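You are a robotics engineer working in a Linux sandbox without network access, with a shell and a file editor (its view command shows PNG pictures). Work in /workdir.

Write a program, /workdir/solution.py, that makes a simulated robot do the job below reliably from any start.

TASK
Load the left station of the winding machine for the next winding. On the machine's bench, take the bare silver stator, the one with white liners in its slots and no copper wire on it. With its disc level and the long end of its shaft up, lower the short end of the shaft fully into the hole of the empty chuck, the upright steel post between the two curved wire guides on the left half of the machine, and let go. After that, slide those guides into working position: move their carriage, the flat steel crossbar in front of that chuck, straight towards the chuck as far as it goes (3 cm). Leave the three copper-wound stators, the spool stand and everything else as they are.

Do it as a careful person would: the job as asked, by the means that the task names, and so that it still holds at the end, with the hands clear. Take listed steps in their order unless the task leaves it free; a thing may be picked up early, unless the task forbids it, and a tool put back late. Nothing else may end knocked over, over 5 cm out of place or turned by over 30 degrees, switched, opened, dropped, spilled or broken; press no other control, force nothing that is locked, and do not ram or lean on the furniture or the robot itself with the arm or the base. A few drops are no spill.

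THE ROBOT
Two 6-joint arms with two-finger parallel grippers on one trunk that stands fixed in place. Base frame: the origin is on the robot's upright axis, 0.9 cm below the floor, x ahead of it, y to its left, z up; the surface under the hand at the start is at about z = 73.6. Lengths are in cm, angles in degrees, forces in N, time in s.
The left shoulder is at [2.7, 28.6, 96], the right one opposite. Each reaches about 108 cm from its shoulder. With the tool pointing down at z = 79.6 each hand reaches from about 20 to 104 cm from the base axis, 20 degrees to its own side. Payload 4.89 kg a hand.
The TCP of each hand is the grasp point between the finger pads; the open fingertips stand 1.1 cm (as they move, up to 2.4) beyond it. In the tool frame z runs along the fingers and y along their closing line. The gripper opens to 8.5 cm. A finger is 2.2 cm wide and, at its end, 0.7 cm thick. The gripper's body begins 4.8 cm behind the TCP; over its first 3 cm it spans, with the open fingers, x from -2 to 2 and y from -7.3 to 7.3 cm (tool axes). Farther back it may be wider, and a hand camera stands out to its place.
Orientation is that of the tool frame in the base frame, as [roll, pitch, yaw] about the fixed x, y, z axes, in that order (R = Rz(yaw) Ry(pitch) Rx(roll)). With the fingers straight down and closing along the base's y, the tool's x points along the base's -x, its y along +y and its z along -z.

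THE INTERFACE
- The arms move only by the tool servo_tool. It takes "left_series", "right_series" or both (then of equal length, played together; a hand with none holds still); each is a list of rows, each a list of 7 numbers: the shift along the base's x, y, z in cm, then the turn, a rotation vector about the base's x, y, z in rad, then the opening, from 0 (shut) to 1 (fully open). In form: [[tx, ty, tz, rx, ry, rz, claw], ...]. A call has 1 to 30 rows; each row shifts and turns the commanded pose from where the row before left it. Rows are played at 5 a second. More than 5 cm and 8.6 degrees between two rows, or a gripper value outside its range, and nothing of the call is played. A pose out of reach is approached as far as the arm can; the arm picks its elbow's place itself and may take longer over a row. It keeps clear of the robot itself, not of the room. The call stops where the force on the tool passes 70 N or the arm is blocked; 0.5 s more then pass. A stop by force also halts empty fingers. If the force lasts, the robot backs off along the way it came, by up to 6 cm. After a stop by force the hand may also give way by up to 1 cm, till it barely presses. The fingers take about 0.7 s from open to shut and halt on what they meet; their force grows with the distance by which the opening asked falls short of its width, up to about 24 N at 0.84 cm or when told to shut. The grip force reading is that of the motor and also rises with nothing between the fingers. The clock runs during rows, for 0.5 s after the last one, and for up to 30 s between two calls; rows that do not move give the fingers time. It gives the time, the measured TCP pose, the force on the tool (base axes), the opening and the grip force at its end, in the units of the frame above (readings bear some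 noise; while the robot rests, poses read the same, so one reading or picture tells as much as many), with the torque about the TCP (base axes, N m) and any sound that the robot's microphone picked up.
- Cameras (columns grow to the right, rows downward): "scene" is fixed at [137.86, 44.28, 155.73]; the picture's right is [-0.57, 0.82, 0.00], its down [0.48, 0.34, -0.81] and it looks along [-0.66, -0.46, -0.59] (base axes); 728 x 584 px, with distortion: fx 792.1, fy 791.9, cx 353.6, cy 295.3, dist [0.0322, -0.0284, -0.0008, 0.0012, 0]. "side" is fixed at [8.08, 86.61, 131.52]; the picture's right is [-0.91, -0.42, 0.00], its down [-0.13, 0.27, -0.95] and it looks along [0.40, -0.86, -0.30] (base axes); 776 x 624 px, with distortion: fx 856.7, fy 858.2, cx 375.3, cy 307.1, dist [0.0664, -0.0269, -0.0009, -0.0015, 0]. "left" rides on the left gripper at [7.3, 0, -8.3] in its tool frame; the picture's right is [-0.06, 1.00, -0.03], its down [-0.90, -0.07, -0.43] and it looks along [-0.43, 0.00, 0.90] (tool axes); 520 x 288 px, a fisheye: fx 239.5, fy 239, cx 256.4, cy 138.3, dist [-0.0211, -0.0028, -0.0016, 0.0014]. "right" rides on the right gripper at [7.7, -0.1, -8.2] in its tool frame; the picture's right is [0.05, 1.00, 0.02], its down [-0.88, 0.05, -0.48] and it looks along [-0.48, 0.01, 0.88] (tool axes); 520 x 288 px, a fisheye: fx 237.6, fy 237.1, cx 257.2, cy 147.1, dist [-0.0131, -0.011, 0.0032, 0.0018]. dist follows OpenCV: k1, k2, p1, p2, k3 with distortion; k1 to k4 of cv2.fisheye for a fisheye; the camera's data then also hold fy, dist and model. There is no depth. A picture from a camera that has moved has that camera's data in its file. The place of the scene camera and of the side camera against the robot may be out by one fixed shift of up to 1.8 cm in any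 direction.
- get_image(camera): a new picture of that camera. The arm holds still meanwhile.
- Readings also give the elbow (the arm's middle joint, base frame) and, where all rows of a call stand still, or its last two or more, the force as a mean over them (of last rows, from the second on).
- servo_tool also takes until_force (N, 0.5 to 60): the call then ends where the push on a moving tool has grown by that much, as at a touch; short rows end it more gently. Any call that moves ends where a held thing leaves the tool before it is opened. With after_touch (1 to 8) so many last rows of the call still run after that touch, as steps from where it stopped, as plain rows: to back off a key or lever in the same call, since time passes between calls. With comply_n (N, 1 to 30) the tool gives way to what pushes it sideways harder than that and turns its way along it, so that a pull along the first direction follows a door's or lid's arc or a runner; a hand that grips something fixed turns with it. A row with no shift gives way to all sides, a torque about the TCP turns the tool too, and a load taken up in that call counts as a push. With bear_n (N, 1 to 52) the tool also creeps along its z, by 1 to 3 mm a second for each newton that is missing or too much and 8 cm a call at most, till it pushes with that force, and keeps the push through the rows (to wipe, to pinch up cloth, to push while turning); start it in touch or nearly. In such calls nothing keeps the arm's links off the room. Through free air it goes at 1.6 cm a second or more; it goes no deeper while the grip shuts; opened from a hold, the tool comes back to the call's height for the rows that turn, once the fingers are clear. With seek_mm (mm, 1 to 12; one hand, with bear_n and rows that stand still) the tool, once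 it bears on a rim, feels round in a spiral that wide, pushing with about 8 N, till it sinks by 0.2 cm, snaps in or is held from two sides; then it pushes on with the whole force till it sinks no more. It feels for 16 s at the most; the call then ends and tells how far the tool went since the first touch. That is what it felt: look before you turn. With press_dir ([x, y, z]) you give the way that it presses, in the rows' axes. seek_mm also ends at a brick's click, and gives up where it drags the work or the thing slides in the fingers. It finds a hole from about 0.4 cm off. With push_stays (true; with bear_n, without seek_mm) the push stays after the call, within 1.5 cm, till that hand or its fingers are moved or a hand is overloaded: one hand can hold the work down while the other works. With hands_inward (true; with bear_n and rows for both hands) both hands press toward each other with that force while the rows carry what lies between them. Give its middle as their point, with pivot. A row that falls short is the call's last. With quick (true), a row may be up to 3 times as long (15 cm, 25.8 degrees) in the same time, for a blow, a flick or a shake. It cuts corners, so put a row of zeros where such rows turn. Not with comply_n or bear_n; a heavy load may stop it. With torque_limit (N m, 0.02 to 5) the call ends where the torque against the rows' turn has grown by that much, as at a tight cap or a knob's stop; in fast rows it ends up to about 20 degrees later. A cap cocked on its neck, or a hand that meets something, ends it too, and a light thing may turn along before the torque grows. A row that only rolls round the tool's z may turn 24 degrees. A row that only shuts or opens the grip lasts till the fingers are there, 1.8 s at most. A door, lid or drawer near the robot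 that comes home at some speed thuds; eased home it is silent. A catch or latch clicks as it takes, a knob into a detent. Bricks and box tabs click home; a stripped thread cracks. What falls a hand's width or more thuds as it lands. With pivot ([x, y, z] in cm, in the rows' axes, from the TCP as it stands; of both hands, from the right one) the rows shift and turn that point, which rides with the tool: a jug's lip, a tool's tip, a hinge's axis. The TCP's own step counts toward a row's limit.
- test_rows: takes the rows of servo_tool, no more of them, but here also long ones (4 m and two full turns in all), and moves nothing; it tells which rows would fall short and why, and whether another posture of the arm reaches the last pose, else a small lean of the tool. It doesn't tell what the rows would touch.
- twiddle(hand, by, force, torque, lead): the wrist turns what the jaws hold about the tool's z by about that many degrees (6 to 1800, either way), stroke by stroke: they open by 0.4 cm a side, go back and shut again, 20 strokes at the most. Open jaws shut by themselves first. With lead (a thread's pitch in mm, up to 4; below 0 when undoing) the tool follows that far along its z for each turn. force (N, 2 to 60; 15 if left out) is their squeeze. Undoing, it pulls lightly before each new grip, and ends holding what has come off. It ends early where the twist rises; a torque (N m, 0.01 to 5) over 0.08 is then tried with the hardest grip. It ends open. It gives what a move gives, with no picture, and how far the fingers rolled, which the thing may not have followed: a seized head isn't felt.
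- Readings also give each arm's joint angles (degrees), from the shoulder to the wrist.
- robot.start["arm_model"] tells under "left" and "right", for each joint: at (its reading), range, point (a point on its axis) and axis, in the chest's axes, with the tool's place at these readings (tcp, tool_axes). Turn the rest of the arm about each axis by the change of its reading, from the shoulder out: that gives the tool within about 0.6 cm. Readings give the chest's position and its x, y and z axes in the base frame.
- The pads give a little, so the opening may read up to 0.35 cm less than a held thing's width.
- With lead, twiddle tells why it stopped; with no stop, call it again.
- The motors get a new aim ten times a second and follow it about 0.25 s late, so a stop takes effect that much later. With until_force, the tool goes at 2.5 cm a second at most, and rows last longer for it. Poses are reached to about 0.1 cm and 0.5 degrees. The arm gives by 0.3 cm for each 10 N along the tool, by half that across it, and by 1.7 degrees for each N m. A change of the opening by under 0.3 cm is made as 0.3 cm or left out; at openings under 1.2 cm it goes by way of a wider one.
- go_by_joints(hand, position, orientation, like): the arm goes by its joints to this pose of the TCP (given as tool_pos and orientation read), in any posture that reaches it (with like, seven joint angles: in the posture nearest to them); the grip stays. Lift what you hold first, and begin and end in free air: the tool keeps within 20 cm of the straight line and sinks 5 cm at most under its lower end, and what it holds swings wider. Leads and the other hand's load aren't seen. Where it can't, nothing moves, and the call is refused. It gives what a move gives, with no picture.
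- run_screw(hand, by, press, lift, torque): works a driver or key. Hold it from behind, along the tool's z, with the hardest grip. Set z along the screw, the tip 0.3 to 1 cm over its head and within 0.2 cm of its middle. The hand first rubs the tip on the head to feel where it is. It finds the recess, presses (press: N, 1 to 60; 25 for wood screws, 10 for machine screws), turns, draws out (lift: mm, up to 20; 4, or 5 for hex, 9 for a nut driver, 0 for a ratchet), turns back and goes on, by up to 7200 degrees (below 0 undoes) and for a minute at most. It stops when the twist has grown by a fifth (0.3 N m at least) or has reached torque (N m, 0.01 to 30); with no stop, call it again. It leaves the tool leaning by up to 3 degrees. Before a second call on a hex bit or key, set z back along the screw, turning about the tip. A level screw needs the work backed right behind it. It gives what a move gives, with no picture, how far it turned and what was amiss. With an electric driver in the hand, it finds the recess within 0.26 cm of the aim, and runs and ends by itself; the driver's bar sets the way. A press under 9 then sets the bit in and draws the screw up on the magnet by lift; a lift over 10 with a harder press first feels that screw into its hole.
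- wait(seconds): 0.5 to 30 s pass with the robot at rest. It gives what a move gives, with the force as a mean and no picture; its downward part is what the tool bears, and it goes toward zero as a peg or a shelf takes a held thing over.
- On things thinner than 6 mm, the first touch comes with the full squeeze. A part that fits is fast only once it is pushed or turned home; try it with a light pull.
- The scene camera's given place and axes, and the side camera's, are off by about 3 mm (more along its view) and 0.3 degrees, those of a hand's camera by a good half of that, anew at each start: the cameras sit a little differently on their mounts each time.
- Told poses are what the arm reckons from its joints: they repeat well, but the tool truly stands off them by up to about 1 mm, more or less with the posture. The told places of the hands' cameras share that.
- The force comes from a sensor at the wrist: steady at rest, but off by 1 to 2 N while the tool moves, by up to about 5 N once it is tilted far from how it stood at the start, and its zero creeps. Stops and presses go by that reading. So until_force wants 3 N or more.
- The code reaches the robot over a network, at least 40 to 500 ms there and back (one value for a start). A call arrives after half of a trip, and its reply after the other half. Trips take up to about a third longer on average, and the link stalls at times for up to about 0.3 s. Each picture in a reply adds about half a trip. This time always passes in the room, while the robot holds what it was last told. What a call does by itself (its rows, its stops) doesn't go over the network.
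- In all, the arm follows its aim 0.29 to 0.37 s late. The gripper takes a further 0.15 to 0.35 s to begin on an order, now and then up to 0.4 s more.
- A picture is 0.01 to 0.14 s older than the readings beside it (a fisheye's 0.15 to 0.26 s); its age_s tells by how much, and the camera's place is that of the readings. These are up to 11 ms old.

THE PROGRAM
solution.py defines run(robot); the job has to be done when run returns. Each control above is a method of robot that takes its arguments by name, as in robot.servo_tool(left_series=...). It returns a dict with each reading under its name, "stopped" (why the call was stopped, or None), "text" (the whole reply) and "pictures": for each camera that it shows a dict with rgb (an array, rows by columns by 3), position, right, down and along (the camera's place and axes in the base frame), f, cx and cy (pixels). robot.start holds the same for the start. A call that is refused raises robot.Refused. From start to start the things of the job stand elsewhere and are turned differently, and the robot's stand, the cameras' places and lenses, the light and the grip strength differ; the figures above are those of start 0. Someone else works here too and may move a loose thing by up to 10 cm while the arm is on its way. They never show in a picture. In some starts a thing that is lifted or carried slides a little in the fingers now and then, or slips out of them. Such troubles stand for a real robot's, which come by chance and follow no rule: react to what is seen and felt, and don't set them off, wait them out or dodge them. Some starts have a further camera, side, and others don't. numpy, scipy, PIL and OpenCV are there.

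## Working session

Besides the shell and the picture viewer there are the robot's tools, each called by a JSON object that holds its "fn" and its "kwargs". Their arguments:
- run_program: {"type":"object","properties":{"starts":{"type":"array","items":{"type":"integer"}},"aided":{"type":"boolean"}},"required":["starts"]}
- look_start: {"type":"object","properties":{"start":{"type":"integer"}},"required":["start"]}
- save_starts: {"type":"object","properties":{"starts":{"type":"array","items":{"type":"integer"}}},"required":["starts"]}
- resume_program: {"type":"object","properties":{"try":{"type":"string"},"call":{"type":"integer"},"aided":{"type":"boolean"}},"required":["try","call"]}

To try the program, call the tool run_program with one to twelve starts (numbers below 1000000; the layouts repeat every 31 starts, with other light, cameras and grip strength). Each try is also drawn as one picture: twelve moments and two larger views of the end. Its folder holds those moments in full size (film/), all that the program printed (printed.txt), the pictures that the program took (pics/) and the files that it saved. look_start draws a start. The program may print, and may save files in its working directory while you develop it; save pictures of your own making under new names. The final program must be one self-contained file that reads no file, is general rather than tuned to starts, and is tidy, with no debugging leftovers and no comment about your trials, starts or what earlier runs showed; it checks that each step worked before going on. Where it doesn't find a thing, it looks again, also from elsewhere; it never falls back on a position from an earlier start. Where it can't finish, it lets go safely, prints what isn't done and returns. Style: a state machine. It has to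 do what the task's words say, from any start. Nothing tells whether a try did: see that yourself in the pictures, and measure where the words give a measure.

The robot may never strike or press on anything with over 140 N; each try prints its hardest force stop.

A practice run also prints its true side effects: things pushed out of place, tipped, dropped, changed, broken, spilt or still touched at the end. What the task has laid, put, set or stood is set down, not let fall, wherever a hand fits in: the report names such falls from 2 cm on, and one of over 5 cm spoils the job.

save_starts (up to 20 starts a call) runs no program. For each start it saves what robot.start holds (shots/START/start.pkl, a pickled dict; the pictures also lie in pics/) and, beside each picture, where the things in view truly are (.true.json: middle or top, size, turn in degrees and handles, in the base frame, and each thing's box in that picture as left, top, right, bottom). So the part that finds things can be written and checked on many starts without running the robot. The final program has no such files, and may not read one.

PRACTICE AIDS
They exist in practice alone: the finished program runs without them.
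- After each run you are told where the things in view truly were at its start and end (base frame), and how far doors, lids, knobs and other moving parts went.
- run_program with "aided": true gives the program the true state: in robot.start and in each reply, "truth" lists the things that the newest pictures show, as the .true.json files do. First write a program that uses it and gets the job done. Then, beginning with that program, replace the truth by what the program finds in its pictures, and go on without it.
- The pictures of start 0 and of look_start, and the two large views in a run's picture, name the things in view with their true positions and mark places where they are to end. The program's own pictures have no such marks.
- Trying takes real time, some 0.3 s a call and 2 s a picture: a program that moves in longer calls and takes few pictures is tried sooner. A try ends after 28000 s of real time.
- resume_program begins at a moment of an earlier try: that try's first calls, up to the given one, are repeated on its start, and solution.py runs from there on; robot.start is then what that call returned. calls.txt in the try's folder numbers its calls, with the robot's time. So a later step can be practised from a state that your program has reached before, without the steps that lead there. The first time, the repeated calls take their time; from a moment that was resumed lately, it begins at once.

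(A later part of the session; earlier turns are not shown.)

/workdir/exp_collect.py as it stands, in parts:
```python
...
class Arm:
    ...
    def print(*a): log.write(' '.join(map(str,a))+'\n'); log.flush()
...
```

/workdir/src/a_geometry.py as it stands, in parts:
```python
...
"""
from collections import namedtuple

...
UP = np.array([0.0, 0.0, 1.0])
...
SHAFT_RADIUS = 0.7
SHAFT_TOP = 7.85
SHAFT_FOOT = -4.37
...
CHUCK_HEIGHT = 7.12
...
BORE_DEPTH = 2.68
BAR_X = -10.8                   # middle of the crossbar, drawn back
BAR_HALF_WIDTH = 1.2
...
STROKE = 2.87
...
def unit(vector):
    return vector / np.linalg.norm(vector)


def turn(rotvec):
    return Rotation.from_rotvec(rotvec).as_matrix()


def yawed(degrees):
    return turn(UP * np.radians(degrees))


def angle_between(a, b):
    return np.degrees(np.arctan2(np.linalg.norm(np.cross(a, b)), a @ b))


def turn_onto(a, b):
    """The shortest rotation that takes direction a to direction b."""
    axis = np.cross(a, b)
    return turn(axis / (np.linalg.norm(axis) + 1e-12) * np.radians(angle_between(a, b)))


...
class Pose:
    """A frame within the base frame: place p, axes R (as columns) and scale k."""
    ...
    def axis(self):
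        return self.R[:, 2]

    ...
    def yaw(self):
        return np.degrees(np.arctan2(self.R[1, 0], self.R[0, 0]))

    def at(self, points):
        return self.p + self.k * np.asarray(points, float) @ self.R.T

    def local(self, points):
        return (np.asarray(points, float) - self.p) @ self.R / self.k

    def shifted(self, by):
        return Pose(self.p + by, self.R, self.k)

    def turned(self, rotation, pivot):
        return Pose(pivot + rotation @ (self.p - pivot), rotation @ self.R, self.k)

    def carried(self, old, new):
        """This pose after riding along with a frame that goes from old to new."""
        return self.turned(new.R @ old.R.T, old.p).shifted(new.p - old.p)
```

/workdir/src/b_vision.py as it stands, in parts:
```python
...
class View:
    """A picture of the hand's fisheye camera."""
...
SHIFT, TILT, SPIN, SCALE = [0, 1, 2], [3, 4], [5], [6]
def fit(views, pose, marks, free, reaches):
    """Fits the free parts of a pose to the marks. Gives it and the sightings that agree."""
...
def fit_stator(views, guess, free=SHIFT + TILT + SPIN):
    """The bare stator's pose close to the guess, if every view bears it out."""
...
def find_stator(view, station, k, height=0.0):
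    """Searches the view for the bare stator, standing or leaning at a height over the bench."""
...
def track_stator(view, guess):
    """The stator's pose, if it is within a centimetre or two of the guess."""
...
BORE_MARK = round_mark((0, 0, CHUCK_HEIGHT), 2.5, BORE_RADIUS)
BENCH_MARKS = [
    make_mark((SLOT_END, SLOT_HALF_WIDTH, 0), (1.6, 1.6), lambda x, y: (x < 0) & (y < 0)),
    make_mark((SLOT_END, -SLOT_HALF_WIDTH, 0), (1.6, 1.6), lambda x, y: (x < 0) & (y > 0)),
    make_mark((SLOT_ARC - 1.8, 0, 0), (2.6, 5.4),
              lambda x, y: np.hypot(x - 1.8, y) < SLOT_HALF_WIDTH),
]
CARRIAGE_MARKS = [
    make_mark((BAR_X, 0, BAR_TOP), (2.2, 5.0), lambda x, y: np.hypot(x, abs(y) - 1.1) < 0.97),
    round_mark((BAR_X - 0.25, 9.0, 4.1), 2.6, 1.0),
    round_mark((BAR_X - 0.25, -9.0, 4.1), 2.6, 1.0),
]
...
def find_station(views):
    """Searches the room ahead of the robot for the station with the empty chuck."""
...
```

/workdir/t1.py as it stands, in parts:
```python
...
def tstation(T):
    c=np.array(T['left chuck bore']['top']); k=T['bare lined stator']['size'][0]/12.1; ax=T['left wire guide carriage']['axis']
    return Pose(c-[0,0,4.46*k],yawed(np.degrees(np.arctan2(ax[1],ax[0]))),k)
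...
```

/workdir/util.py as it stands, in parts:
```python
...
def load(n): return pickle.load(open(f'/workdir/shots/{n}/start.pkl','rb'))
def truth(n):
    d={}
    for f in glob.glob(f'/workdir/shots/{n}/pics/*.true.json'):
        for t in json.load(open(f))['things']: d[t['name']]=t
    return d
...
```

```bash
cd /workdir && cat exp_collect.py | sed -n 20,200p; cat pushopt.py; ls runs; python -c "
from util import *
s=load(0); print(s.keys()); print(s['arm_model']['left']); 
import json
T=truth(0)
for k,v in T.items(): print(k,{a:b for a,b in v.items() if a not in('name','box')})
"
```

```text
    T={}; log=open('log.txt','w')
    def print(*a): log.write(' '.join(map(str,a))+'\n'); log.flush()
    globals()['print']=print
    def upd(r): T.update({t['name']:t for t in (r['truth'] if isinstance(r['truth'],list) else r['truth']['things'])})
    upd(robot.start)
    c=np.array(T['left chuck bore']['top']); b=T['bare lined stator']; yaw=T['left chuck bore']['yaw']+90
    k=b['size'][0]/12.1; c[2]+=2.65*k; bench=b['foot_top_z'][0]
    M=Rot.from_euler('z',yaw,degrees=True).as_matrix(); o=np.array([c[0],c[1],bench])
    ra=Arm(robot,'right'); ra.move([ra.p[0],ra.p[1],120]); ra.move((30,-68,120),toolR(-45,0))
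    a=Arm(robot,'left'); shots=[]
    def shot(tag,cams=('left',)):
        for cam in cams:
            r=robot.get_image(camera=cam); upd(r); p=dict(r['pictures'][cam]); p.update(tag=tag,cam=cam,truth=dict(T),tcp=a.r['left_tool_pos'],ori=a.r['left_orientation']); shots.append(p)
        pickle.dump(shots,open('shots.pkl','wb')); show(tag)
    def show(tag):
        r=a.r; s=T['bare lined stator']; print(tag,r['t'],r['left_tool_pos'],r['left_orientation'],r.get('left_mean force',r['left_wrist_force']),r['left_gripper_width'],r['stopped'],'|',s['centre'],s['tilt'],T['left wire guide carriage']['now'])
    a.move([a.p[0],a.p[1],118]); a.move((64,22,116),toolR(-25,10)); shot('survey'); a.move((68,4,116),toolR(-5,10)); shot('survey')
    for off,az,tilt in (((-11,5,20),-25,20),((-7,7,15),-55,25),((-1.5,1,10.2*k),-30,55)):
        a.move(c+M@np.array(off),toolR(yaw+az,tilt)); shot('machine')
    a.move(a.p+[0,0,8]);
    a.move(c+M@np.array((-20,10,28)),toolR(yaw-30,30))
    a.move(o+M@np.array((-48*k,-10*k,34)),toolR(yaw-10,-15)); shot('bench')
    for attempt in range(3):
        b=T['bare lined stator']; top=np.array(b['centre'][:2]+[bench+12.25*k])
        az=np.degrees(np.arctan2(top[1]-42,top[0]-6))+10
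        a.move(top+[0,0,12],toolR(az+50,0)); shot('stator')
        if np.linalg.norm(np.array(T['bare lined stator']['centre'])-b['centre'])>1: continue
        R=toolR(az,25); a.move(top+[0,0,4]+5*R[:,0]*[1,1,0],R); shot('stator')
        R=toolR(az,55); g=top+[0,0,-2.6*k]
        if np.linalg.norm(np.array(T['bare lined stator']['centre'])-b['centre'])>1: a.move(a.p+[0,0,8]); continue
        if T['bare lined stator']['tilt']>3: return
        a.move(g+[0,0,4],R); shot('pre')
        if np.linalg.norm(np.array(T['bare lined stator']['centre'])-b['centre'])<.2: break
        a.move(a.p+[0,0,10])
    a.move(g,step=1.5); shot('at')
    if np.linalg.norm(np.array(T['bare lined stator']['centre'])-b['centre'])>.2: return
    a.r=robot.servo_tool(left_series=[[0]*6+[x] for x in (.5,.3,.25,.2,.15,.1,0,0,0)]); a.claw=0; show('shut')
    h=c+[0,0,(12.25-2.6)*k]
    for p,R in ((g+[0,0,4],None),([g[0],g[1],h[2]+16*k],None),(h+M@np.array((-14,10,16*k)),toolR(yaw-30,55)),(h+[0,0,6*k],None),(h+[0,0,1],None)):
        ok=a.move(p,R,step=2); shot('held')
        if not ok or a.r['left_gripper_width']<.8:
            robot.wait(seconds=3); shot('lost',('scene',)); return
    a.r=robot.servo_tool(left_series=[[0,0,-.2,0,0,0,0]]*22,until_force=5); a.sync(); show('touch')
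    a.r=robot.servo_tool(left_series=[[0]*7]*5,bear_n=12,seek_mm=5,press_dir=[0,0,-1]); a.sync(); shot('in')
    if a.p[2]>h[2]-2: return
    a.claw=.5; a.r=robot.servo_tool(left_series=[[0]*6+[.5]]*3); show('open')
    a.move(a.p+[0,0,8]-3*a.R[:,2],step=1.5)
    a.move(c+M@np.array((-11,5,20)),toolR(yaw-25,20)); shot('loaded')
    a.claw=0; R=toolR(yaw-15,15)
    p=o+M@np.array((-12.05*k-3.5,4.9*k,3.1))
    a.move(p+[0,0,12],R); a.move(p+[0,0,1],step=1.5,until_force=8); shot('prepush',('left','scene'))
    a.move(p+[0,0,-2],step=.2,until_force=4); show('bench'); print('tcp over bench',a.p[2]-bench)
    a.move(a.p+[0,0,.5])
    a.move(a.p+M[:,0]*7,step=.4,until_force=4); upd(a.r); show('contact'); print('contact x',(M.T@(a.p-o))[0]+12.05*k)
    for i in range(10):
        ok=a.move(a.p+M[:,0]*.4,step=.2,until_force=25); upd(a.r); show('push')
        if abs(a.r['left_wrist_force'][0])>35 or not ok: break
    shot('pushed',('left','scene'))
    a.move(a.p-M[:,0]*2,step=1); a.move(a.p+[0,0,14]); a.claw=1
    a.move(c+M@np.array((-11,5,20)),toolR(yaw-25,20)); shot('end')
from util import *
t=truth(7); print(t['grey spool stand']); print(truth(10)['cutting pliers'])
pts=[];tipmask=[]
out=np.array([(0.7,2.4,1.1),(0.8,-0.5,1.1),(1.5,-1.4,1.4),(3.0,-2.3,1.4),(6.1,-6.1,1.4),(5.8,-6.9,1.4),(3.8,-9,1.9)])
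for a,b in zip(out[:-1],out[1:]):
    for f in np.linspace(0,1,7):
        y,z,x=a+f*(b-a)
        for sx in(-1,0,1):
            for sy in(-1,1): pts.append((sx*x,sy*y,z))
for sx in(-1,1):
    for sy in(-1,1): pts.append((sx*1.95,sy*1.3,-1.6))
for z in np.arange(-9.5,-26,-1.5):
    for a in np.arange(12)*np.pi/6: pts.append((3.9*np.cos(a),3.9*np.sin(a),z))
for y in(-2,0,2):
    for z in(-8,-10,-12): pts.append((-5.4,y,z))
for y in(-1.4,1.4):
    for x,z in((6.3,-9),(8.6,-7.8),(9.8,-10.2),(7.5,-11.5)): pts.append((x,y,z))
pts=np.array(pts)
def box(P,lo,hi):
    d=np.maximum(np.array(lo)-P,P-np.array(hi)); return np.linalg.norm(np.maximum(d,0),axis=-1)+np.minimum(d.max(-1),0)
def cyl(P,c,r,h,ax=2):
    Q=P-c; o=[i for i in range(3) if i!=ax]; d=np.stack([np.hypot(Q[...,o[0]],Q[...,o[1]])-r,abs(Q[...,ax])-h],-1); return np.linalg.norm(np.maximum(d,0),axis=-1)+np.minimum(d.max(-1),0)
def fixed(P): return dict(spool=cyl(P,(-20.8,-7.8,4.8),7.8,4.8).min(),shaft=cyl(P,(-20.9,-5.1,13.5),.7,6.2,1).min(),wdisc=cyl(P,(-20.9,-7.2,13.5),6.05,1.6,1).min(),disc=cyl(P,(0,0,8.5),6.05,1).min())
def carr(P): return dict(arm=box(P,(-14.2,7.65,1.7),(0,10.35,3.7)).min(),bolt=cyl(P,(-11,9,3.9),1,.3).min(),guide=box(P,(-5.8,8.5,8),(2,11.2,11.7)).min())
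def ev(y,lb,ll,spin):
    z=np.array([np.tan(np.radians(lb)),-np.tan(np.radians(ll)),-1]); z/=np.linalg.norm(z)
    R=Rot.align_vectors([z],[(0,0,-1)])[0].as_matrix()@toolR(spin,0)
    Q=pts@R.T; tip=Q[pts[:,2]>2.39]; lead=tip[tip[:,0].argmax()]
    Q=Q+(-12.05-lead[0],y-(R[:,2]*2.4)[1],.4-tip[:,2].min()); zl=lead[2]+.4-tip[:,2].min()
    desc=np.vstack([Q+(-.9,0,h) for h in np.arange(0,14,1.)])
    d=fixed(np.vstack([desc,Q,Q+(2.9,0,0)])); d.update(carr(np.vstack([desc,Q])))
    return d,zl
res=[]
for y in (3,3.5,4,4.5,5,5.5):
  for lb in (5,10,15,20):
    for ll in (0,5,10,15,20):
      for spin in range(-90,46,15):
        d,zl=ev(y,lb,ll,spin); res.append((min(min(d['spool'],d['shaft'],d['wdisc'],d['disc'])/1.6,d['arm'],d['bolt'],d['guide']),y,lb,ll,spin,round(zl,2),{k:round(float(v),1) for k,v in d.items()}))
res.sort(key=lambda r:-r[0])
for r in res[:10]: print('%.2f'%r[0],*r[1:])
print(ev(4.3,14.5,4,-15))
002_start0
003_start7
003_start8
004_start1
004_start3
005_start10
005_start11
005_start12
005_start14
005_start2
005_start4
005_start5
005_start9
dict_keys(['stopped', 'text', 't', 'left_tool_pos', 'left_orientation', 'left_wrist_force', 'left_moment', 'left_gripper_width', 'left_grip_force', 'left_joint angles', 'left_elbow', 'right_tool_pos', 'right_orientation', 'right_wrist_force', 'right_moment', 'right_gripper_width', 'right_grip_force', 'right_joint angles', 'right_elbow', 'chest position', 'chest axes', 'pictures', 'arm_model'])
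{'at': [13.79, 17.22, 0.0, 87.19, 104.52, 90.04, 13.76], 'range': [[-170.0, 170.0], [-95.0, 112.0], [0.0, 0.0], [2.0, 164.0], [-66.0, 273.0], [-170.0, 170.0], [-175.0, 175.0]], 'point': [[6.0, 42.0, 0.0], [2.71, 28.6, 0.0], [2.71, 28.6, 0.0], [18.05, 38.32, 40.6], [54.92, 29.27, 30.85], [51.89, 16.93, 30.85], [61.63, 14.55, 20.87]], 'axis': [[0.0, 0.0, -1.0], [0.2384, 0.9712, 0.0], [0.0, 0.0, 0.0], [0.2384, 0.9712, 0.0], [-0.2384, -0.9712, 0.0], [0.9712, -0.2384, 0.0021], [-0.0022, -0.0003, 1.0]], 'slides': [False, False, False, False, False, False, False], 'tcp': [61.66, 14.56, 6.66], 'tool_axes': [[-1.0, 0.0006, -0.0022], [0.0006, 1.0, 0.0003], [0.0022, 0.0003, -1.0]]}
bare lined stator {'centre': [48.4, -18.6, 79.7], 'size': [12.1, 12.1, 12.2], 'yaw': -24.0, 'tilt': 0, 'foot_top_z': [73.6, 85.9]}
left chuck bore {'top': [89.8, -9.7, 78.1], 'size': [1.5, 1.5], 'yaw': -95.0}
left wire guide carriage {'centre': [86.2, -9.5, 79.4], 'handles': [[79.3, -4.4, 75.0]], 'moves': 'slides', 'axis': [1.0, -0.08, 0.0], 'now': 0.0, 'shut_open': [0.0, 2.9]}
small green screwdriver {'centre': [54.6, -31.7, 80.1], 'size': [12.9, 1.6, 1.6], 'yaw': -120.0, 'tilt': 90, 'foot_top_z': [73.6, 86.6]}
right emergency stop head {'centre': [60.5, -45.3, 75.9], 'handles': [[60.5, -45.3, 76.1]], 'moves': 'turns', 'axis': [0.0, 0.0, -1.0], 'pivot': [60.5, -45.3, 76.5], 'now': -0.0, 'shut_open': [0.0, 45.0]}
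rusty wound stator {'centre': [66.6, -42.2, 79.4], 'size': [12.1, 12.1, 12.2], 'yaw': -163.0, 'tilt': 27, 'foot_top_z': [70.5, 88.3]}
right start button {'centre': [58.3, -42.4, 74.6], 'moves': 'slides', 'axis': [0.0, 0.0, -1.0], 'now': -0.0, 'shut_open': [0.0, 0.4]}
right emergency stop {'centre': [60.5, -45.3, 75.5], 'handles': [[60.5, -45.3, 76.6]], 'moves': 'slides', 'axis': [0.0, 0.0, -1.0], 'now': -0.0, 'shut_open': [0.0, 0.5]}
long hex key {'centre': [61.1, -39.4, 73.9], 'size': [10.3, 3.3, 0.5], 'yaw': 173.0, 'tilt': 0, 'foot_top_z': [73.6, 74.1]}
right pause button {'centre': [57.4, -47.9, 74.6], 'moves': 'slides', 'axis': [0.0, 0.0, -1.0], 'now': -0.0, 'shut_open': [0.0, 0.4]}
wound stator {'centre': [68.5, -13.2, 87.1], 'size': [12.1, 12.1, 12.2], 'yaw': 127.0, 'tilt': 91, 'foot_top_z': [80.9, 93.3]}
slot liner {'centre': [83.7, -32.4, 92.7], 'size': [3.1, 1.1, 0.3], 'yaw': -99.0, 'tilt': 0, 'foot_top_z': [92.6, 92.8]}
short hex key {'centre': [66.4, -37.5, 73.8], 'size': [6.1, 2.1, 0.3], 'yaw': 169.0, 'tilt': 0, 'foot_top_z': [73.6, 73.9]}
left emergency stop head {'centre': [65.2, 5.6, 75.9], 'handles': [[65.2, 5.6, 76.1]], 'moves': 'turns', 'axis': [0.0, 0.0, -1.0], 'pivot': [65.2, 5.6, 76.5], 'now': -0.0, 'shut_open': [0.0, 45.0]}
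```

View /workdir/start0/pics/000_scene.png

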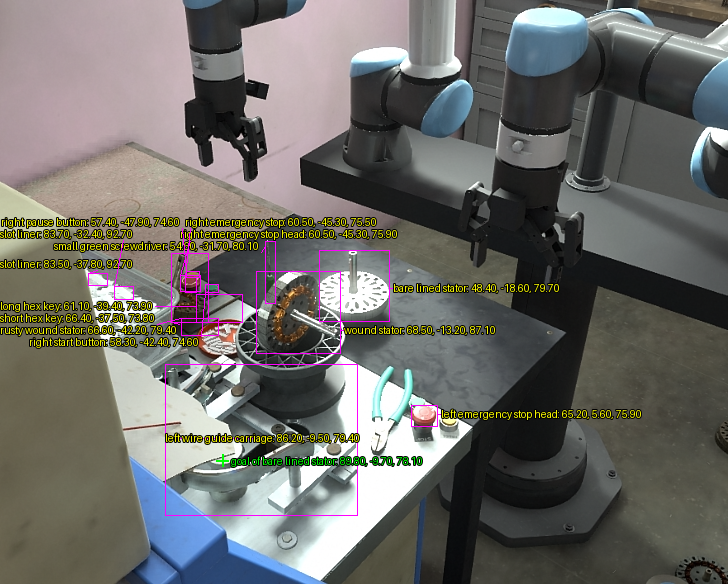

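```bash
cd /workdir && cat > t3.py <<'E'
from util import *
from t1 import tstation
from collections import defaultdict
D=defaultdict(list)
for n in range(20):
    T=truth(n)
    try: st=tstation(T)
    except Exception as e: print(n,'no',e); continue
    b=st.local(T['bare lined stator']['centre'])
    print(n,st.p,'yaw %.1f k %.3f'%(st.yaw,st.k),'stator',b,T['bare lined stator']['centre'], load(n)['left_tool_pos'],load(n)['right_tool_pos'])
    for k,v in T.items():
        if 'centre' in v: D[k].append(np.r_[st.local(v['centre']),(v.get('foot_top_z',[0,v['centre'][2]])[1]-st.p[2])/st.k, v.get('size',[0])[0]/st.k])
for k,v in D.items():
    v=np.array(v); print(k,len(v),v.min(0).round(1),v.max(0).round(1))
E
python t3.py
```

```text
0 [89.8  -9.7  73.64] yaw -4.6 k 1.000 stator [-40.56 -12.17   6.06] [48.4, -18.6, 79.7] [61.65, 14.54, 102.65] [56.6, -36.92, 99.58]
1 [86.6   3.   71.01] yaw -1.1 k 0.983 stator [-52.58   5.25   6.09] [35.0, 9.2, 77.0] [60.68, 31.52, 99.49] [57.47, -16.98, 98.07]
2 [81.2  11.2  72.67] yaw 0.0 k 1.017 stator [-48.1  -20.86   6.13] [32.3, -10.0, 78.9] [68.96, 33.59, 102.54] [64.91, -18.49, 101.53]
3 [ 95.9  -13.3   81.09] yaw -5.1 k 1.124 stator [-38.17   1.3    6.06] [53.3, -8.0, 87.9] [52.64, 19.24, 115.36] [54.79, -32.96, 112.46]
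4 [89.5  -3.6  71.28] yaw -1.1 k 0.992 stator [-49.69  -1.3    6.07] [40.2, -3.9, 77.3] [58.46, 18.29, 105.8] [61.3, -33.48, 102.5]
5 [89.5  -4.6  70.55] yaw -1.7 k 0.975 stator [-45.58   0.99   6.1 ] [45.1, -2.3, 76.5] [65.31, 21.72, 107.37] [64.08, -34.66, 106.38]
6 [85.1   3.4  71.71] yaw 2.3 k 0.983 stator [-42.39 -44.61   6.09] [45.2, -42.1, 77.7] [64.23, 28.27, 103.67] [57.6, -30.07, 98.16]
7 [93.2   0.1  73.47] yaw -1.1 k 1.017 stator [-42.74   1.8    6.03] [49.8, 2.8, 79.6] [52.58, 19.42, 106.86] [56.89, -21.93, 103.11]
8 [98.4  -1.8  81.22] yaw -3.4 k 1.116 stator [-38.45   0.3    6.16] [55.6, 1.1, 88.1] [51.71, 21.63, 112.47] [52.59, -19.31, 111.91]
9 [90.9  -9.4  80.06] yaw -6.9 k 1.107 stator [-52.11   4.42   6.09] [34.2, 2.4, 86.8] [51.94, 21.06, 116.18] [50.49, -24.37, 113.29]
10 [96.1  -1.7  79.03] yaw 1.1 k 1.091 stator [-52.4   -7.02   6.11] [39.1, -10.5, 85.7] [62.04, 22.0, 110.9] [53.11, -17.94, 111.39]
11 [92.2   4.2  74.87] yaw 2.3 k 1.017 stator [-45.7  -10.28   6.13] [46.2, -8.1, 81.1] [61.09, 33.92, 106.34] [56.22, -23.38, 109.3]
12 [91.4  -1.7  70.39] yaw -2.9 k 0.967 stator [-41.47   0.93   6.01] [51.4, 1.2, 76.2] [62.22, 34.85, 100.97] [63.01, -18.49, 106.32]
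13 [89.1  -8.4  71.45] yaw -4.0 k 0.975 stator [-52.27 -11.06   6.1 ] [37.5, -15.6, 77.4] [54.2, 14.33, 101.08] [58.61, -32.67, 101.47]
14 [91.2  14.3  81.65] yaw 6.9 k 1.132 stator [-40.98 -13.63   6.14] [47.0, -6.6, 88.6] [50.15, 25.0, 114.82] [53.74, -15.77, 117.48]
15 [86.5   1.4  71.58] yaw -1.7 k 0.992 stator [-50.43 -27.14   6.07] [35.7, -24.0, 77.6] [57.02, 25.59, 104.34] [60.76, -34.96, 97.66]
16 [92.9  -3.1  69.89] yaw -4.6 k 0.967 stator [-47.19  15.31   6.01] [48.6, 15.3, 75.7] [53.43, 25.71, 108.27] [51.93, -21.06, 106.56]
17 [91.8  10.8  71.64] yaw 5.1 k 1.000 stator [-53.14 -34.88   6.06] [42.0, -28.7, 77.7] [66.48, 33.53, 103.8] [67.52, -29.21, 99.97]
18 [91.9  -7.9  72.98] yaw -5.8 k 0.992 stator [-43.29 -20.89   6.07] [47.1, -24.2, 79.0] [52.58, 19.41, 108.54] [62.58, -32.7, 106.79]
19 [91.1 11.9 72.7] yaw 5.1 k 1.008 stator [-47.38 -39.55   6.05] [47.1, -32.1, 78.8] [61.42, 24.82, 98.31] [58.77, -21.9, 106.85]
bare lined stator 20 [-53.1 -44.6   6.   12.1  12.1] [-38.2  15.3   6.2  12.3  12.1]
left wire guide carriage 20 [-3.6 -0.1  5.7  5.7  0. ] [-3.4  0.   5.8  5.8  0. ]
small green screwdriver 14 [-33.6 -25.7   0.6   1.4  11.5] [-27.6 -19.6   6.5  13.   12.9]
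right emergency stop head 12 [-26.4 -37.9   2.2   2.2   0. ] [-26.  -37.5   2.3   2.3   0. ]
rusty wound stator 12 [-20.5 -34.4   5.7  14.6  12.1] [-20.2 -34.1   5.8  14.7  12.1]
right start button 15 [-28.8 -35.3   0.9   0.9   0. ] [-28.5 -34.8   1.    1.    0. ]
right emergency stop 10 [-26.4 -37.9   1.8   1.8   0. ] [-26.1 -37.5   1.9   1.9   0. ]
long hex key 10 [-27.2 -33.1   0.2   0.4  10.3] [-23.6 -31.1   0.3   0.5  10.3]
right pause button 4 [-29.3 -40.7   0.9   0.9   0. ] [-29.  -40.5   1.    1.    0. ]
wound stator 15 [-21.   -5.2  13.4  19.5  12.1] [-20.8  -5.   13.5  19.7  12.1]
slot liner 19 [ -4.7 -33.5  19.1  19.2   3. ] [  1.  -17.7  19.6  19.7   3.5]
short hex key 2 [-21.1 -29.6   0.1   0.3   6.1] [-21.  -29.3   0.2   0.3   6.1]
left emergency stop head 7 [-25.8  13.2   2.3   2.3   0. ] [-25.6  13.4   2.4   2.4   0. ]
grey spool stand 9 [-20.8  -7.8   4.7   9.4  16.1] [-20.6  -7.7   4.8   9.6  16.3]
slot wedge 3 [-22.4 -22.    0.5   0.6   2.1] [-19.7 -19.2   0.7   0.8   2.1]
orange wedge dish 7 [-24.8 -23.1   0.5   1.1   9.3] [-20.7 -22.3   0.6   1.2   9.4]
slot liner clump 9 [ -2.2 -31.5  14.2  15.9   9.9] [ -1.2 -20.5  17.8  19.4  10.7]
left pause button 8 [-28.3  15.9   0.9   0.9   0. ] [-28.1  16.1   1.    1.    0. ]
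left emergency stop 6 [-25.8  13.2   1.8   1.8   0. ] [-25.6  13.4   1.9   1.9   0. ]
left start button 5 [-28.3  10.3   0.9   0.9   0. ] [-28.1  10.6   1.    1.    0. ]
cutting pliers handle 3 [-23.2   7.    0.5   0.5   0. ] [-21.5  11.5   0.6   0.6   0. ]
cutting pliers 3 [-22.8   4.9   0.5   1.1  18.3] [-20.2   9.8   0.6   1.2  18.9]
```

```bash
cd /workdir && python - <<'E'
s=open('src/a_geometry.py').read()
s=s.replace("from collections import namedtuple","from collections import Counter, namedtuple")
s=s.replace("return np.degrees(np.arctan2(self.R[1, 0], self.R[0, 0]))","return np.degrees(np.arctan2(-self.R[0, 1], self.R[1, 1]))")
s=s.replace('''def turn(rotvec):''','''def distance(a, b):
    return np.linalg.norm(a - b)


def turn(rotvec):''')
s=s.rstrip('\n')+'''

    def turn_to(self, other):
        return Rotation.from_matrix(other.R @ self.R.T).as_rotvec()

    def gap(self, other, cm, degrees):
        """How many steps of that length and angle it takes to get to the other pose."""
        angle = np.degrees(np.linalg.norm(self.turn_to(other)))
        return max(distance(self.p, other.p) / cm, angle / degrees)


def between(start, goal, fractions, pivot):
    """Poses on the way from start to goal, on which the pivot rides along a straight line."""
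    rotvec = start.turn_to(goal)
    shift = goal.p - start.turned(turn(rotvec), pivot).p
    return [start.turned(turn(f * rotvec), pivot).shifted(f * shift) for f in fractions]


def tool_axes(yaw, tilt):
    """Fingers that close level and point down, swung up by tilt in the direction yaw."""
    return yawed(yaw) @ turn([0, -np.radians(tilt), 0]) @ np.diag([-1.0, 1.0, -1.0])


def foot_of(stator):
    return stator.at((0, 0, SHAFT_FOOT))


'''
open('src/a_geometry.py','w').write(s)
s=open('src/b_vision.py').read()
s=s.rstrip('\n')+'''


def carriage_travel(view, station):
    """How far the carriage is advanced against the slot in the bench, in the station's scale."""
    bench, slot_seen = fit([view], station, BENCH_MARKS, SHIFT[:2], (1.0, 0.5))
    fits = [fit([view], Pose(bench.at((x, 0, 0)), bench.R, bench.k), CARRIAGE_MARKS,
                SHIFT[:2], (0.9, 0.5)) for x in np.linspace(0, STROKE, 4)]
    carriage, seen = max(fits, key=lambda result: len(result[1]))
    return bench.local(carriage.p)[0] if slot_seen and len(seen) >= 2 else None


'''
open('src/b_vision.py','w').write(s)
E
cat > src/c_reach.py <<'E'
# ---------------------------------------------------------------- reach and clearance

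SHOULDER = np.array([6.0, 42.0, 96.0])      # where the left arm's first two axes cross
ARM_LENGTH, WRIST_OFFSET, WRIST_LINK, HAND_LENGTH = 81.7, 13.4, 10.0, 24.2

# Balls (x, y, z, radius) round the finger links, the camera and the body, in the tool frame.
HAND_BALLS = np.array([(0, 5.4, -5.5, 2.2), (0, -5.4, -5.5, 2.2), (8, 0, -9.5, 2.2),
                       (0, 0, -10, 5), (0, 0, -16, 4.5), (0, 0, -22, 4.5), (0, 0, -26, 5)])

# Boxes (two corners) that the arm keeps out of: the robot's in the base frame, the others in
# the station frame.
ROBOT_BOXES = np.array([
    [(-50, -60, 0), (18, 60, 80)],          # beam
    [(-50, -60, 0), (13, 60, 200)],         # mast and shoulders
    [(-50, -90, 88), (25, -29, 200)],       # right arm at rest
])
MACHINE_BOXES = np.array([
    [(-60, -100, -50), (40, 20, 0)],        # bench
    [(-31, -50, 0), (40, 20, 4.3)],         # buttons, tools and carriage
    [(-29, -16, 0), (-12.7, 0.3, 9.6)],     # spool stand
    [(-27, -11.5, 0), (-14.8, -5, 19.8)],   # the stator on it
    [(-22, -5, 0), (-20, 1.2, 14.3)],       # its shaft
    [(-34.5, -27, 0), (-27, -18.5, 13)],    # screwdriver
    [(-27, -42, 0), (-11, -16, 14.7)],      # things before the right station
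    [(-11, -50, 0), (40, -14, 21)],         # right station
    [(-6, -12, 0), (40, 12, 11.7)],         # wire guides
    [(9, -50, 0), (40, 20, 80)],            # winding head
])


def clearance(boxes, points):
    """Each point's distance from the nearest box, below zero inside one."""
    outside = np.maximum(boxes[:, 0] - points[:, None], points[:, None] - boxes[:, 1])
    return (np.linalg.norm(np.maximum(outside, 0), axis=2)
            + np.minimum(outside.max(axis=2), 0)).min(axis=1)


def spare_room(tool, station):
    """About how far the left arm is from a collision or a joint's limit at this tool pose."""
    wrist = tool.at((0, 0, -HAND_LENGTH))
    x, y, _ = wrist - SHOULDER
    ahead, left, _ = turn(UP * (np.arctan2(y, x) + np.arcsin(min(1, WRIST_OFFSET / np.hypot(x, y))))).T
    link = unit(np.cross(tool.axis, left))
    housing = wrist - WRIST_LINK * link
    forearm_end = housing + WRIST_OFFSET * left
    centres = np.vstack([tool.at(HAND_BALLS[:, :3]), housing - 2 * link,
                         (housing + forearm_end) / 2, forearm_end])
    radii = np.r_[HAND_BALLS[:, 3], 5.5, 5, 6]
    stretch = distance(forearm_end, SHOULDER)
    return min(*(clearance(ROBOT_BOXES, centres) - radii),
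               *(station.k * clearance(MACHINE_BOXES, station.local(centres)) - radii),
               3 * (ARM_LENGTH - stretch), stretch - 20,
               (68 - abs(angle_between(tool.axis, left) - 90)) / 3,
               (95 - angle_between(link, ahead)) / 3,
               (165 - angle_between(link, -tool.R[:, 0])) / 3)


def best_route(routes, station, ample=3.5):
    """The first route (a list of tool poses) with ample room, else the one with the most."""
    best, most = None, 0.0
    for route in routes:
        room = min(spare_room(pose, station) for pose in route[1:])
        for start, goal in zip(route, route[1:]):
            if room > most:
                fractions = np.linspace(0, 1, int(start.gap(goal, 4, 10)) + 2)[1:]
                room = min(room, *(spare_room(pose, station)
                                   for pose in between(start, goal, fractions, start.p)))
        if room >= ample:
            return route
        if room > most:
            best, most = route, room + 0.2
    if best is None:
        raise Setback("the arm has no free way to where it is needed")
    return best


def yaws_round(yaw):
    return yaw + np.array(sorted(range(-180, 180, 10), key=abs))


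def bearing(point):
    return np.degrees(np.arctan2(point[1] - SHOULDER[1], point[0] - SHOULDER[0]))


E
cat > src/d_arm.py <<'E'
# ---------------------------------------------------------------- moving an arm

class Setback(Exception):
    """A step did not work."""


class Arm:
    MAX_ROWS = 30
    STILL = [np.zeros(6)] * 2

    def __init__(self, robot, side):
        self.robot, self.side, self.reading, self.claw = robot, side, robot.start, 1.0

    @property
    def pose(self):
        axes = Rotation.from_euler("xyz", self.reading[f"{self.side}_orientation"], degrees=True)
        return Pose(self.reading[f"{self.side}_tool_pos"], axes.as_matrix())

    @property
    def force(self):
        return np.array(self.reading[f"{self.side}_wrist_force"], float)

    @property
    def width(self):
        return self.reading[f"{self.side}_gripper_width"]

    def look(self):
        return View(self.robot.get_image(camera=self.side)["pictures"][self.side])

    def play(self, rows, **options):
        """Plays the rows. Tells whether they ran to their end."""
        for i in range(0, len(rows), self.MAX_ROWS):
            series = {f"{self.side}_series": np.array(rows[i:i + self.MAX_ROWS], float).tolist()}
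            self.reading = self.robot.servo_tool(**series, **options)
            if self.reading["stopped"]:
                return False
        return True

    def step(self, steps, **options):
        return self.play([np.r_[step, self.claw] for step in steps], **options)

    def set_claw(self, *openings):
        self.claw = openings[-1]
        self.play([np.r_[np.zeros(6), claw] for claw in openings + (self.claw,) * 2])

    def move(self, goal, pace=3.0, pivot=None, **options):
        """Eases the tool to the goal, by at most about pace cm a row, and checks its arrival."""
        for _ in range(3):
            start = self.pose
            count = int(np.pi / 2 * start.gap(goal, pace, min(2 * pace, 7))) + 1
            fractions = (1 - np.cos(np.linspace(0, np.pi, count + 1))) / 2
            way = between(start, goal, fractions, start.p if pivot is None else pivot)
            steps = [np.r_[b.p - a.p, a.turn_to(b)] for a, b in zip(way, way[1:])]
            if not self.step(steps + self.STILL, **options):
                raise Setback(f"the arm was stopped ({self.reading['stopped']})")
            if self.pose.gap(goal, 0.6, 2.5) < 1:
                return
        raise Setback("the arm did not get to its goal")

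    def feel(self, shift, force):
        """Shifts the tool slowly. Tells whether it met something on the way."""
        count = int(np.linalg.norm(shift) / 0.2) + 1
        return not self.step([np.r_[shift / count, 0, 0, 0]] * count + self.STILL, until_force=force)


E
cat > src/e_job.py <<'E'
# ---------------------------------------------------------------- the job

RIGHT_REST = Pose((30, -68, 120), tool_axes(-45, 0))
SURVEY_POSES = [Pose(place, tool_axes(yaw, 10)) for place, yaw in (
    ((64, 22, 116), -25), ((68, 4, 116), -5), ((71, 15, 115), -20), ((71, -6, 115), -5),
    ((66, 10, 120), -10), ((62, 28, 116), -15))]

# Places in the station frame.
GATE = (-20, 10, 30)            # free air between the station and the front of the bench
SEARCH_SPOTS = [(-46, -8, 4), (-46, -32, 4), (-46, 10, 4), (-54, -20, 4), (-42, -48, 4),
                (-34, 4, 4), (-20, 10, 4)]
LANE_X = -43                    # the stator crosses the bench here, in front of all that lies on it
AISLE = [(-33, 9, 5.5), (-22, 9, 6.5), (-15, 9, 11.5), (-5, 2, 11.5)]   # left of the spool stand
BAR_VIEWPOINTS = [((-12, 5, 25), -25), ((-14, 2, 27), -10), ((-13, 8, 22), -40)]
PUSH_Y = 3.4                    # on the crossbar, between its middle screws and its left arm

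GRIP_HEIGHT = SHAFT_TOP - 2.5
LIFT = 2.5
FINGER_LENGTH = 2.4             # of the shut fingers, beyond the TCP
PUSH_AXES = turn_onto(-UP, unit(np.array([0.21, -0.36, -1]))) @ tool_axes(-90, 0)
MAX_PUSH = 62.0                 # N


def backed_off(grip, shaft):
    """The pose from which the open fingers come onto the shaft, with the disc in full view."""
    return grip.shifted(7 * shaft - 5 * np.cross(grip.R[:, 1], shaft))


class Job:
    """A state machine: each state is a method that returns the next one."""

    MAX_VISITS = 10
    MAX_SETBACKS = 4

    def __init__(self, robot):
        self.robot = robot
        self.arm = Arm(robot, "left")
        self.station = self.bore = self.stator = None
        self.grip_tilt = self.loading_yaw = self.bar_travel = None
        self.trail = []         # where the held stator's foot has been since it was picked up
        self.way_out = []       # tool poses that lead the empty hand back into free air
        self.loaded = self.guides_home = False

    def run(self):
        state, visits, setbacks = self.make_room, Counter(), []
        while state:
            visits[state] += 1
            try:
                if visits[state] > self.MAX_VISITS:
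                    raise Setback(f"the step {state.__name__} came up too often")
                state = state()
            except (Setback, self.robot.Refused) as setback:
                setbacks.append(str(setback))
                state = self.recover if len(setbacks) <= self.MAX_SETBACKS else self.give_up
        if not self.loaded:
            print("Not done: the bare stator is not seated in the left chuck.")
        if not self.guides_home:
            print("Not done: the wire guides are not confirmed in working position.")
        print("Done." if self.loaded and self.guides_home else f"Reason: {setbacks[-1]}.")

    # ---- finding things

    def make_room(self):
        for arm, goal in ((Arm(self.robot, "right"), RIGHT_REST), (self.arm, SURVEY_POSES[0])):
            arm.set_claw(1.0)
            arm.move(arm.pose.shifted(UP * (goal.p[2] - arm.pose.p[2])))
            arm.move(goal, pace=4)
        return self.locate_station

    def locate_station(self):
        views = []
        for pose in SURVEY_POSES:
            views.append(self.look_from(pose))
            if len(views) > 1 and (station := find_station(views[-2:])):
                self.station = station
                return self.locate_bore
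        raise Setback("the empty chuck was not found")

    def locate_bore(self):
        """Sights the bore with the hand as it will be when loading, so camera errors cancel."""
        station = self.station
        self.loading_yaw = station.yaw - 30
        place = station.at((0, 0, CHUCK_HEIGHT + GRIP_HEIGHT - SHAFT_FOOT + 1))
        options = [Pose(place, tool_axes(self.loading_yaw, tilt)) for tilt in (55, 58, 61, 64)]
        hover = best_route([[pose, pose] for pose in options], station, ample=1.5)[-1]
        self.grip_tilt = angle_between(hover.axis, -UP)
        self.arm.move(self.gate())
        self.way_out = [self.gate()]
        views = []
        for offset in ((-2, 3.5, 0), (-1, 0, 0), (-2, -3.5, 0), (-3, -2, 3), (-3, 2, 3)):
            views.append(self.look_from(hover.shifted(yawed(self.loading_yaw) @ offset)))
            pose, seen = fit(views, station, [BORE_MARK], SHIFT, (1.2, 0.6, 0.4))
            if len(seen) >= 3 and distance(pose.p, station.p) < 1.5:
                self.bore = pose.at(BORE_MARK.point)
                self.withdraw()
                return self.locate_stator
        raise Setback("the chuck's hole was not seen from close by")

    def locate_stator(self):
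        spots = list(self.station.at(SEARCH_SPOTS))
        for spot in [self.stator.p] + spots if self.stator else spots:
            view = self.look_from(self.viewpoints(spot, 28, [0])[0])
            if stator := find_stator(view, self.station, self.station.k):
                self.stator = stator
                return self.measure_stator
        raise Setback("the bare stator was not found")

    def measure_stator(self):
        """Three views give the stator's size, and they only agree if it is at rest."""
        views = [self.look_from(pose) for pose in self.viewpoints(self.stator.p, 19, [5, -5, 0])]
        guess = track_stator(views[-1], self.stator)
        stator = guess and fit_stator(views, guess, SHIFT + TILT + SPIN + SCALE)
        if not stator:
            return self.locate_stator
        self.stator = stator
        return self.reach_for_shaft

    # ---- loading the stator

    def reach_for_shaft(self):
        def route(yaw):
            grip = self.grip_pose(yaw)
            ready = backed_off(grip, self.stator.axis)
            upright = grip.turned(turn_onto(self.stator.axis, UP), foot_of(self.stator))
            return [self.arm.pose, ready.shifted(6 * UP), ready, grip, upright]

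        routes = map(route, yaws_round(bearing(self.stator.p)))
        _, above, ready, _, upright = best_route(routes, self.station)
        self.arm.move(above)
        self.way_out = [above]
        self.arm.move(ready, pace=1.5)
        if self.stator_stayed():
            self.way_out = [ready, above]
            self.arm.move(self.grip_pose(upright.yaw), pace=1, until_force=6)
            if self.stator_stayed():
                self.arm.move(self.grip_pose(upright.yaw), pace=1, until_force=6)
                return self.grip_shaft
        self.withdraw()
        return self.locate_stator

    def grip_shaft(self):
        self.arm.set_claw(0.5, 0.3, 0.25, 0.2, 0.15, 0.1, 0.0)
        self.trail = [foot_of(self.stator)]
        self.check_hold()
        return self.lift_stator

    def lift_stator(self):
        """Stands a leaning stator up on its foot first, so that it hangs straight."""
        foot = foot_of(self.stator)
        yaw = self.arm.pose.turned(turn_onto(self.stator.axis, UP), foot).yaw
        edge_drop = SHAFT_RADIUS * self.stator.k * np.linalg.norm(self.stator.axis[:2])
        self.carry_to(foot - edge_drop * UP, [yaw], pace=1)
        self.trail.append(foot + LIFT * UP)
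        self.carry_to(self.trail[-1], [yaw], pace=0.7)
        return self.carry_stator

    def carry_stator(self):
        x, y, z = self.station.local(self.trail[-1])
        way = [point for point in AISLE if point[0] > x]
        if x > AISLE[0][0]:
            way.insert(0, (x, y, (way or AISLE[-1:])[0][2]))
        elif y < 0:
            way = [(min(x, LANE_X), y, z), (LANE_X, 0, z)] + way
        for foot in self.station.at(way):
            if not self.grip_is_sound():
                raise Setback("the stator slid too far in the fingers")
            self.carry_to(foot, yaws_round(self.loading_yaw))
            self.trail.append(foot)
        self.carry_to(self.bore + 2 * UP, [self.loading_yaw], pace=1)
        return self.insert_shaft

    def insert_shaft(self):
        full_depth = BORE_DEPTH * self.station.k
        for _ in range(3):
            self.line_up(self.bore + 0.7 * UP)
            self.arm.feel(-(full_depth + 1.7) * UP, force=5)
            if self.depth_in_bore() < full_depth - 0.4:
                self.arm.step(Arm.STILL * 2, bear_n=12, seek_mm=5, press_dir=[0, 0, -1])
            depth = self.depth_in_bore()
            if depth > full_depth - 0.4:
                self.arm.feel(-UP, force=10)
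                return self.release_stator
            self.carry_to(foot_of(self.stator) + (depth + 1) * UP, [self.loading_yaw], pace=0.5)
        raise Setback("the shaft did not go into the chuck")

    def release_stator(self):
        clear = backed_off(self.arm.pose, UP)
        self.way_out = [clear, self.gate()]
        self.let_go()
        seat = self.bore - BORE_DEPTH * self.station.k * UP
        for sideways in (0, 3, -3):
            view = self.look_from(clear.shifted(sideways * clear.R[:, 1]), pace=1.5)
            stator = track_stator(view, self.stator)
            if stator and distance(foot_of(stator), seat) < 0.5 and angle_between(stator.axis, UP) < 4:
                self.stator, self.loaded, self.way_out = stator, True, [self.gate()]
                return self.check_carriage
        raise Setback("the stator does not sit level and fully down in the chuck")

    # ---- sliding the guides

    def check_carriage(self):
        self.bar_travel = self.see_carriage()
        return self.place_fingertips

    def place_fingertips(self):
        """Brings the shut fingers down before the crossbar, finding the bench's height by touch."""
        station = self.station
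        axes = station.R @ PUSH_AXES
        edge = station.at((BAR_X - BAR_HALF_WIDTH + self.bar_travel, PUSH_Y, 0))
        low = Pose(edge - 1.7 * station.R[:, 0] + 2 * UP - FINGER_LENGTH * axes[:, 2], axes)
        high = low.shifted(16 * station.k * UP)
        self.arm.set_claw(0.0)
        self.arm.move(high)
        self.way_out = [high, self.gate()]
        self.arm.move(low, pace=1.5, until_force=8)
        self.way_out.insert(0, low)
        if not self.arm.feel(-3 * UP, force=4):
            raise Setback("the bench was not felt before the crossbar")
        self.arm.move(self.arm.pose.shifted(0.6 * UP), pace=0.5)
        return self.push_carriage

    def push_carriage(self):
        """Pushes in short steps till the force rises well over what the sliding took."""
        forward = self.station.R[:, 0]
        idle = self.arm.force
        self.arm.feel(2.5 * forward, force=4)
        touch = self.arm.pose.p
        remaining = (STROKE - self.bar_travel) * self.station.k
        sliding, at_stop = 0.0, False
        for _ in range(int((remaining + 3) / 0.25)):
            ran = self.arm.step([np.r_[0.125 * forward, 0, 0, 0]] * 2)
            push, gone = (idle - self.arm.force) @ forward, (self.arm.pose.p - touch) @ forward
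            if gone < remaining - 0.6:
                sliding = max(sliding, push)
            at_stop = not ran or push > min((sliding or MAX_PUSH) + 15, MAX_PUSH)
            if at_stop:
                break
        self.withdraw()
        self.arm.set_claw(1.0)
        if not at_stop or self.see_carriage() < STROKE - 0.3:
            raise Setback("the carriage did not reach its stop")
        self.guides_home = True
        return self.finish

    def finish(self):
        self.arm.move(self.gate())

    # ---- setbacks

    def recover(self):
        """Frees the hand and takes the job up again at the first step that is not done."""
        if self.holds_shaft():
            self.set_down()
        self.let_go()
        self.withdraw()
        if self.bore is None:
            return self.make_room
        return self.check_carriage if self.loaded else self.locate_stator

    def give_up(self):
        steps = [self.set_down, self.lower_to_rest] if self.holds_shaft() else []
        for step in steps + [self.let_go, self.withdraw]:
            try:
                step()
            except (Setback, self.robot.Refused) as setback:
                print(f"While letting go: {setback}.")

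    def set_down(self):
        """Takes the stator back the way it came and stands it where it was picked up."""
        foot = foot_of(self.stator)
        if len(self.trail) > 2:
            rise = max(0, self.trail[-1][2] - foot[2])
            self.move_held(self.arm.pose.shifted(rise * UP), pace=1)
        while len(self.trail) > 1:
            self.move_held(self.holding_pose(self.trail[-1], yaws_round(self.arm.pose.yaw)), pace=2)
            self.trail.pop()
        self.lower_to_rest()

    def lower_to_rest(self):
        while self.arm.pose.p[2] > self.station.p[2] + 5 and not self.arm.feel(-5 * UP, force=8):
            pass
        ready = backed_off(self.arm.pose, UP)
        self.way_out = [ready, ready.shifted(6 * UP)]

    # ---- what the states share

    def gate(self):
        return Pose(self.station.at(GATE), tool_axes(self.station.yaw - 30, 30))

    def withdraw(self):
        while self.way_out:
            self.arm.move(self.way_out.pop(0), pace=2)

    def let_go(self):
        if self.trail:
            self.arm.set_claw(0.2, 0.3, 0.6, 1.0)
            self.trail = []

    def look_from(self, pose, pace=3.0):
        self.arm.move(pose, pace)
        return self.arm.look()

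    def viewpoints(self, spot, height, sideways):
        """Tool poses side by side from which the camera looks down on a spot."""

        def route(axes):
            poses = [Pose(spot - axes @ (-height / 4, -y, height), axes) for y in sideways]
            return [self.arm.pose] + poses

        routes = (route(tool_axes(yaw, tilt))
                  for yaw in yaws_round(self.station.yaw - 10) for tilt in (-10, 5, 20))
        return best_route(routes, self.station)[1:]

    def see_carriage(self):
        for place, yaw in BAR_VIEWPOINTS:
            view = self.look_from(Pose(self.station.at(place), tool_axes(self.station.yaw + yaw, 20)))
            if (travel := carriage_travel(view, self.station)) is not None:
                return travel
        raise Setback("the carriage was not seen")

    def stator_stayed(self):
        """Looks again. Tells whether the stator is still about where it was."""
        before = self.stator
        self.stator = track_stator(self.arm.look(), before) or before
        return (self.stator is not before and distance(self.stator.p, before.p) < 1
                and angle_between(self.stator.axis, before.axis) < 5)

    def grip_pose(self, yaw):
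        axes = turn_onto(UP, self.stator.axis) @ tool_axes(yaw, self.grip_tilt)
        return Pose(self.stator.at((0, 0, GRIP_HEIGHT)), axes)

    def holds_shaft(self):
        return bool(self.trail) and abs(self.arm.width - 2 * SHAFT_RADIUS * self.stator.k) < 0.5

    def check_hold(self):
        """Measures how the stator sits in the fingers."""
        stator = self.holds_shaft() and track_stator(self.arm.look(), self.stator)
        if not stator:
            raise Setback("the stator is not in the fingers as it should be")
        self.stator = stator

    def grip_is_sound(self):
        tool = self.arm.pose
        return (self.stator.local(tool.p)[2] < SHAFT_TOP - 0.6
                and abs(angle_between(tool.axis, -self.stator.axis) - self.grip_tilt) < 12)

    def holding_pose(self, foot, yaws):
        """A tool pose that has the held stator upright, with its foot at that place."""
        now = foot_of(self.stator)
        upright = self.arm.pose.turned(turn_onto(self.stator.axis, UP), now).shifted(foot - now)
        goals = [upright.turned(yawed(yaw - upright.yaw), foot) for yaw in yaws]
        if len(goals) == 1:
            return goals[0]
        return best_route([[self.arm.pose, goal] for goal in goals], self.station)[-1]

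    def move_held(self, goal, pace):
        start = self.arm.pose
        try:
            self.arm.move(goal, pace, pivot=foot_of(self.stator))
        finally:
            self.stator = self.stator.carried(start, self.arm.pose)
            self.way_out = [self.arm.pose.shifted(8 * UP - 4 * self.arm.pose.axis)]

    def carry_to(self, foot, yaws, pace=2.0):
        self.move_held(self.holding_pose(foot, yaws), pace)
        self.check_hold()

    def line_up(self, foot):
        for _ in range(4):
            self.carry_to(foot, [self.loading_yaw], pace=0.5)
            if distance(foot_of(self.stator), foot) < 0.05 and angle_between(self.stator.axis, UP) < 0.5:
                break

    def depth_in_bore(self):
        self.check_hold()
        return self.bore[2] - foot_of(self.stator)[2]


def run(robot):
    Job(robot).run()
E
```

```text
(no output)
```

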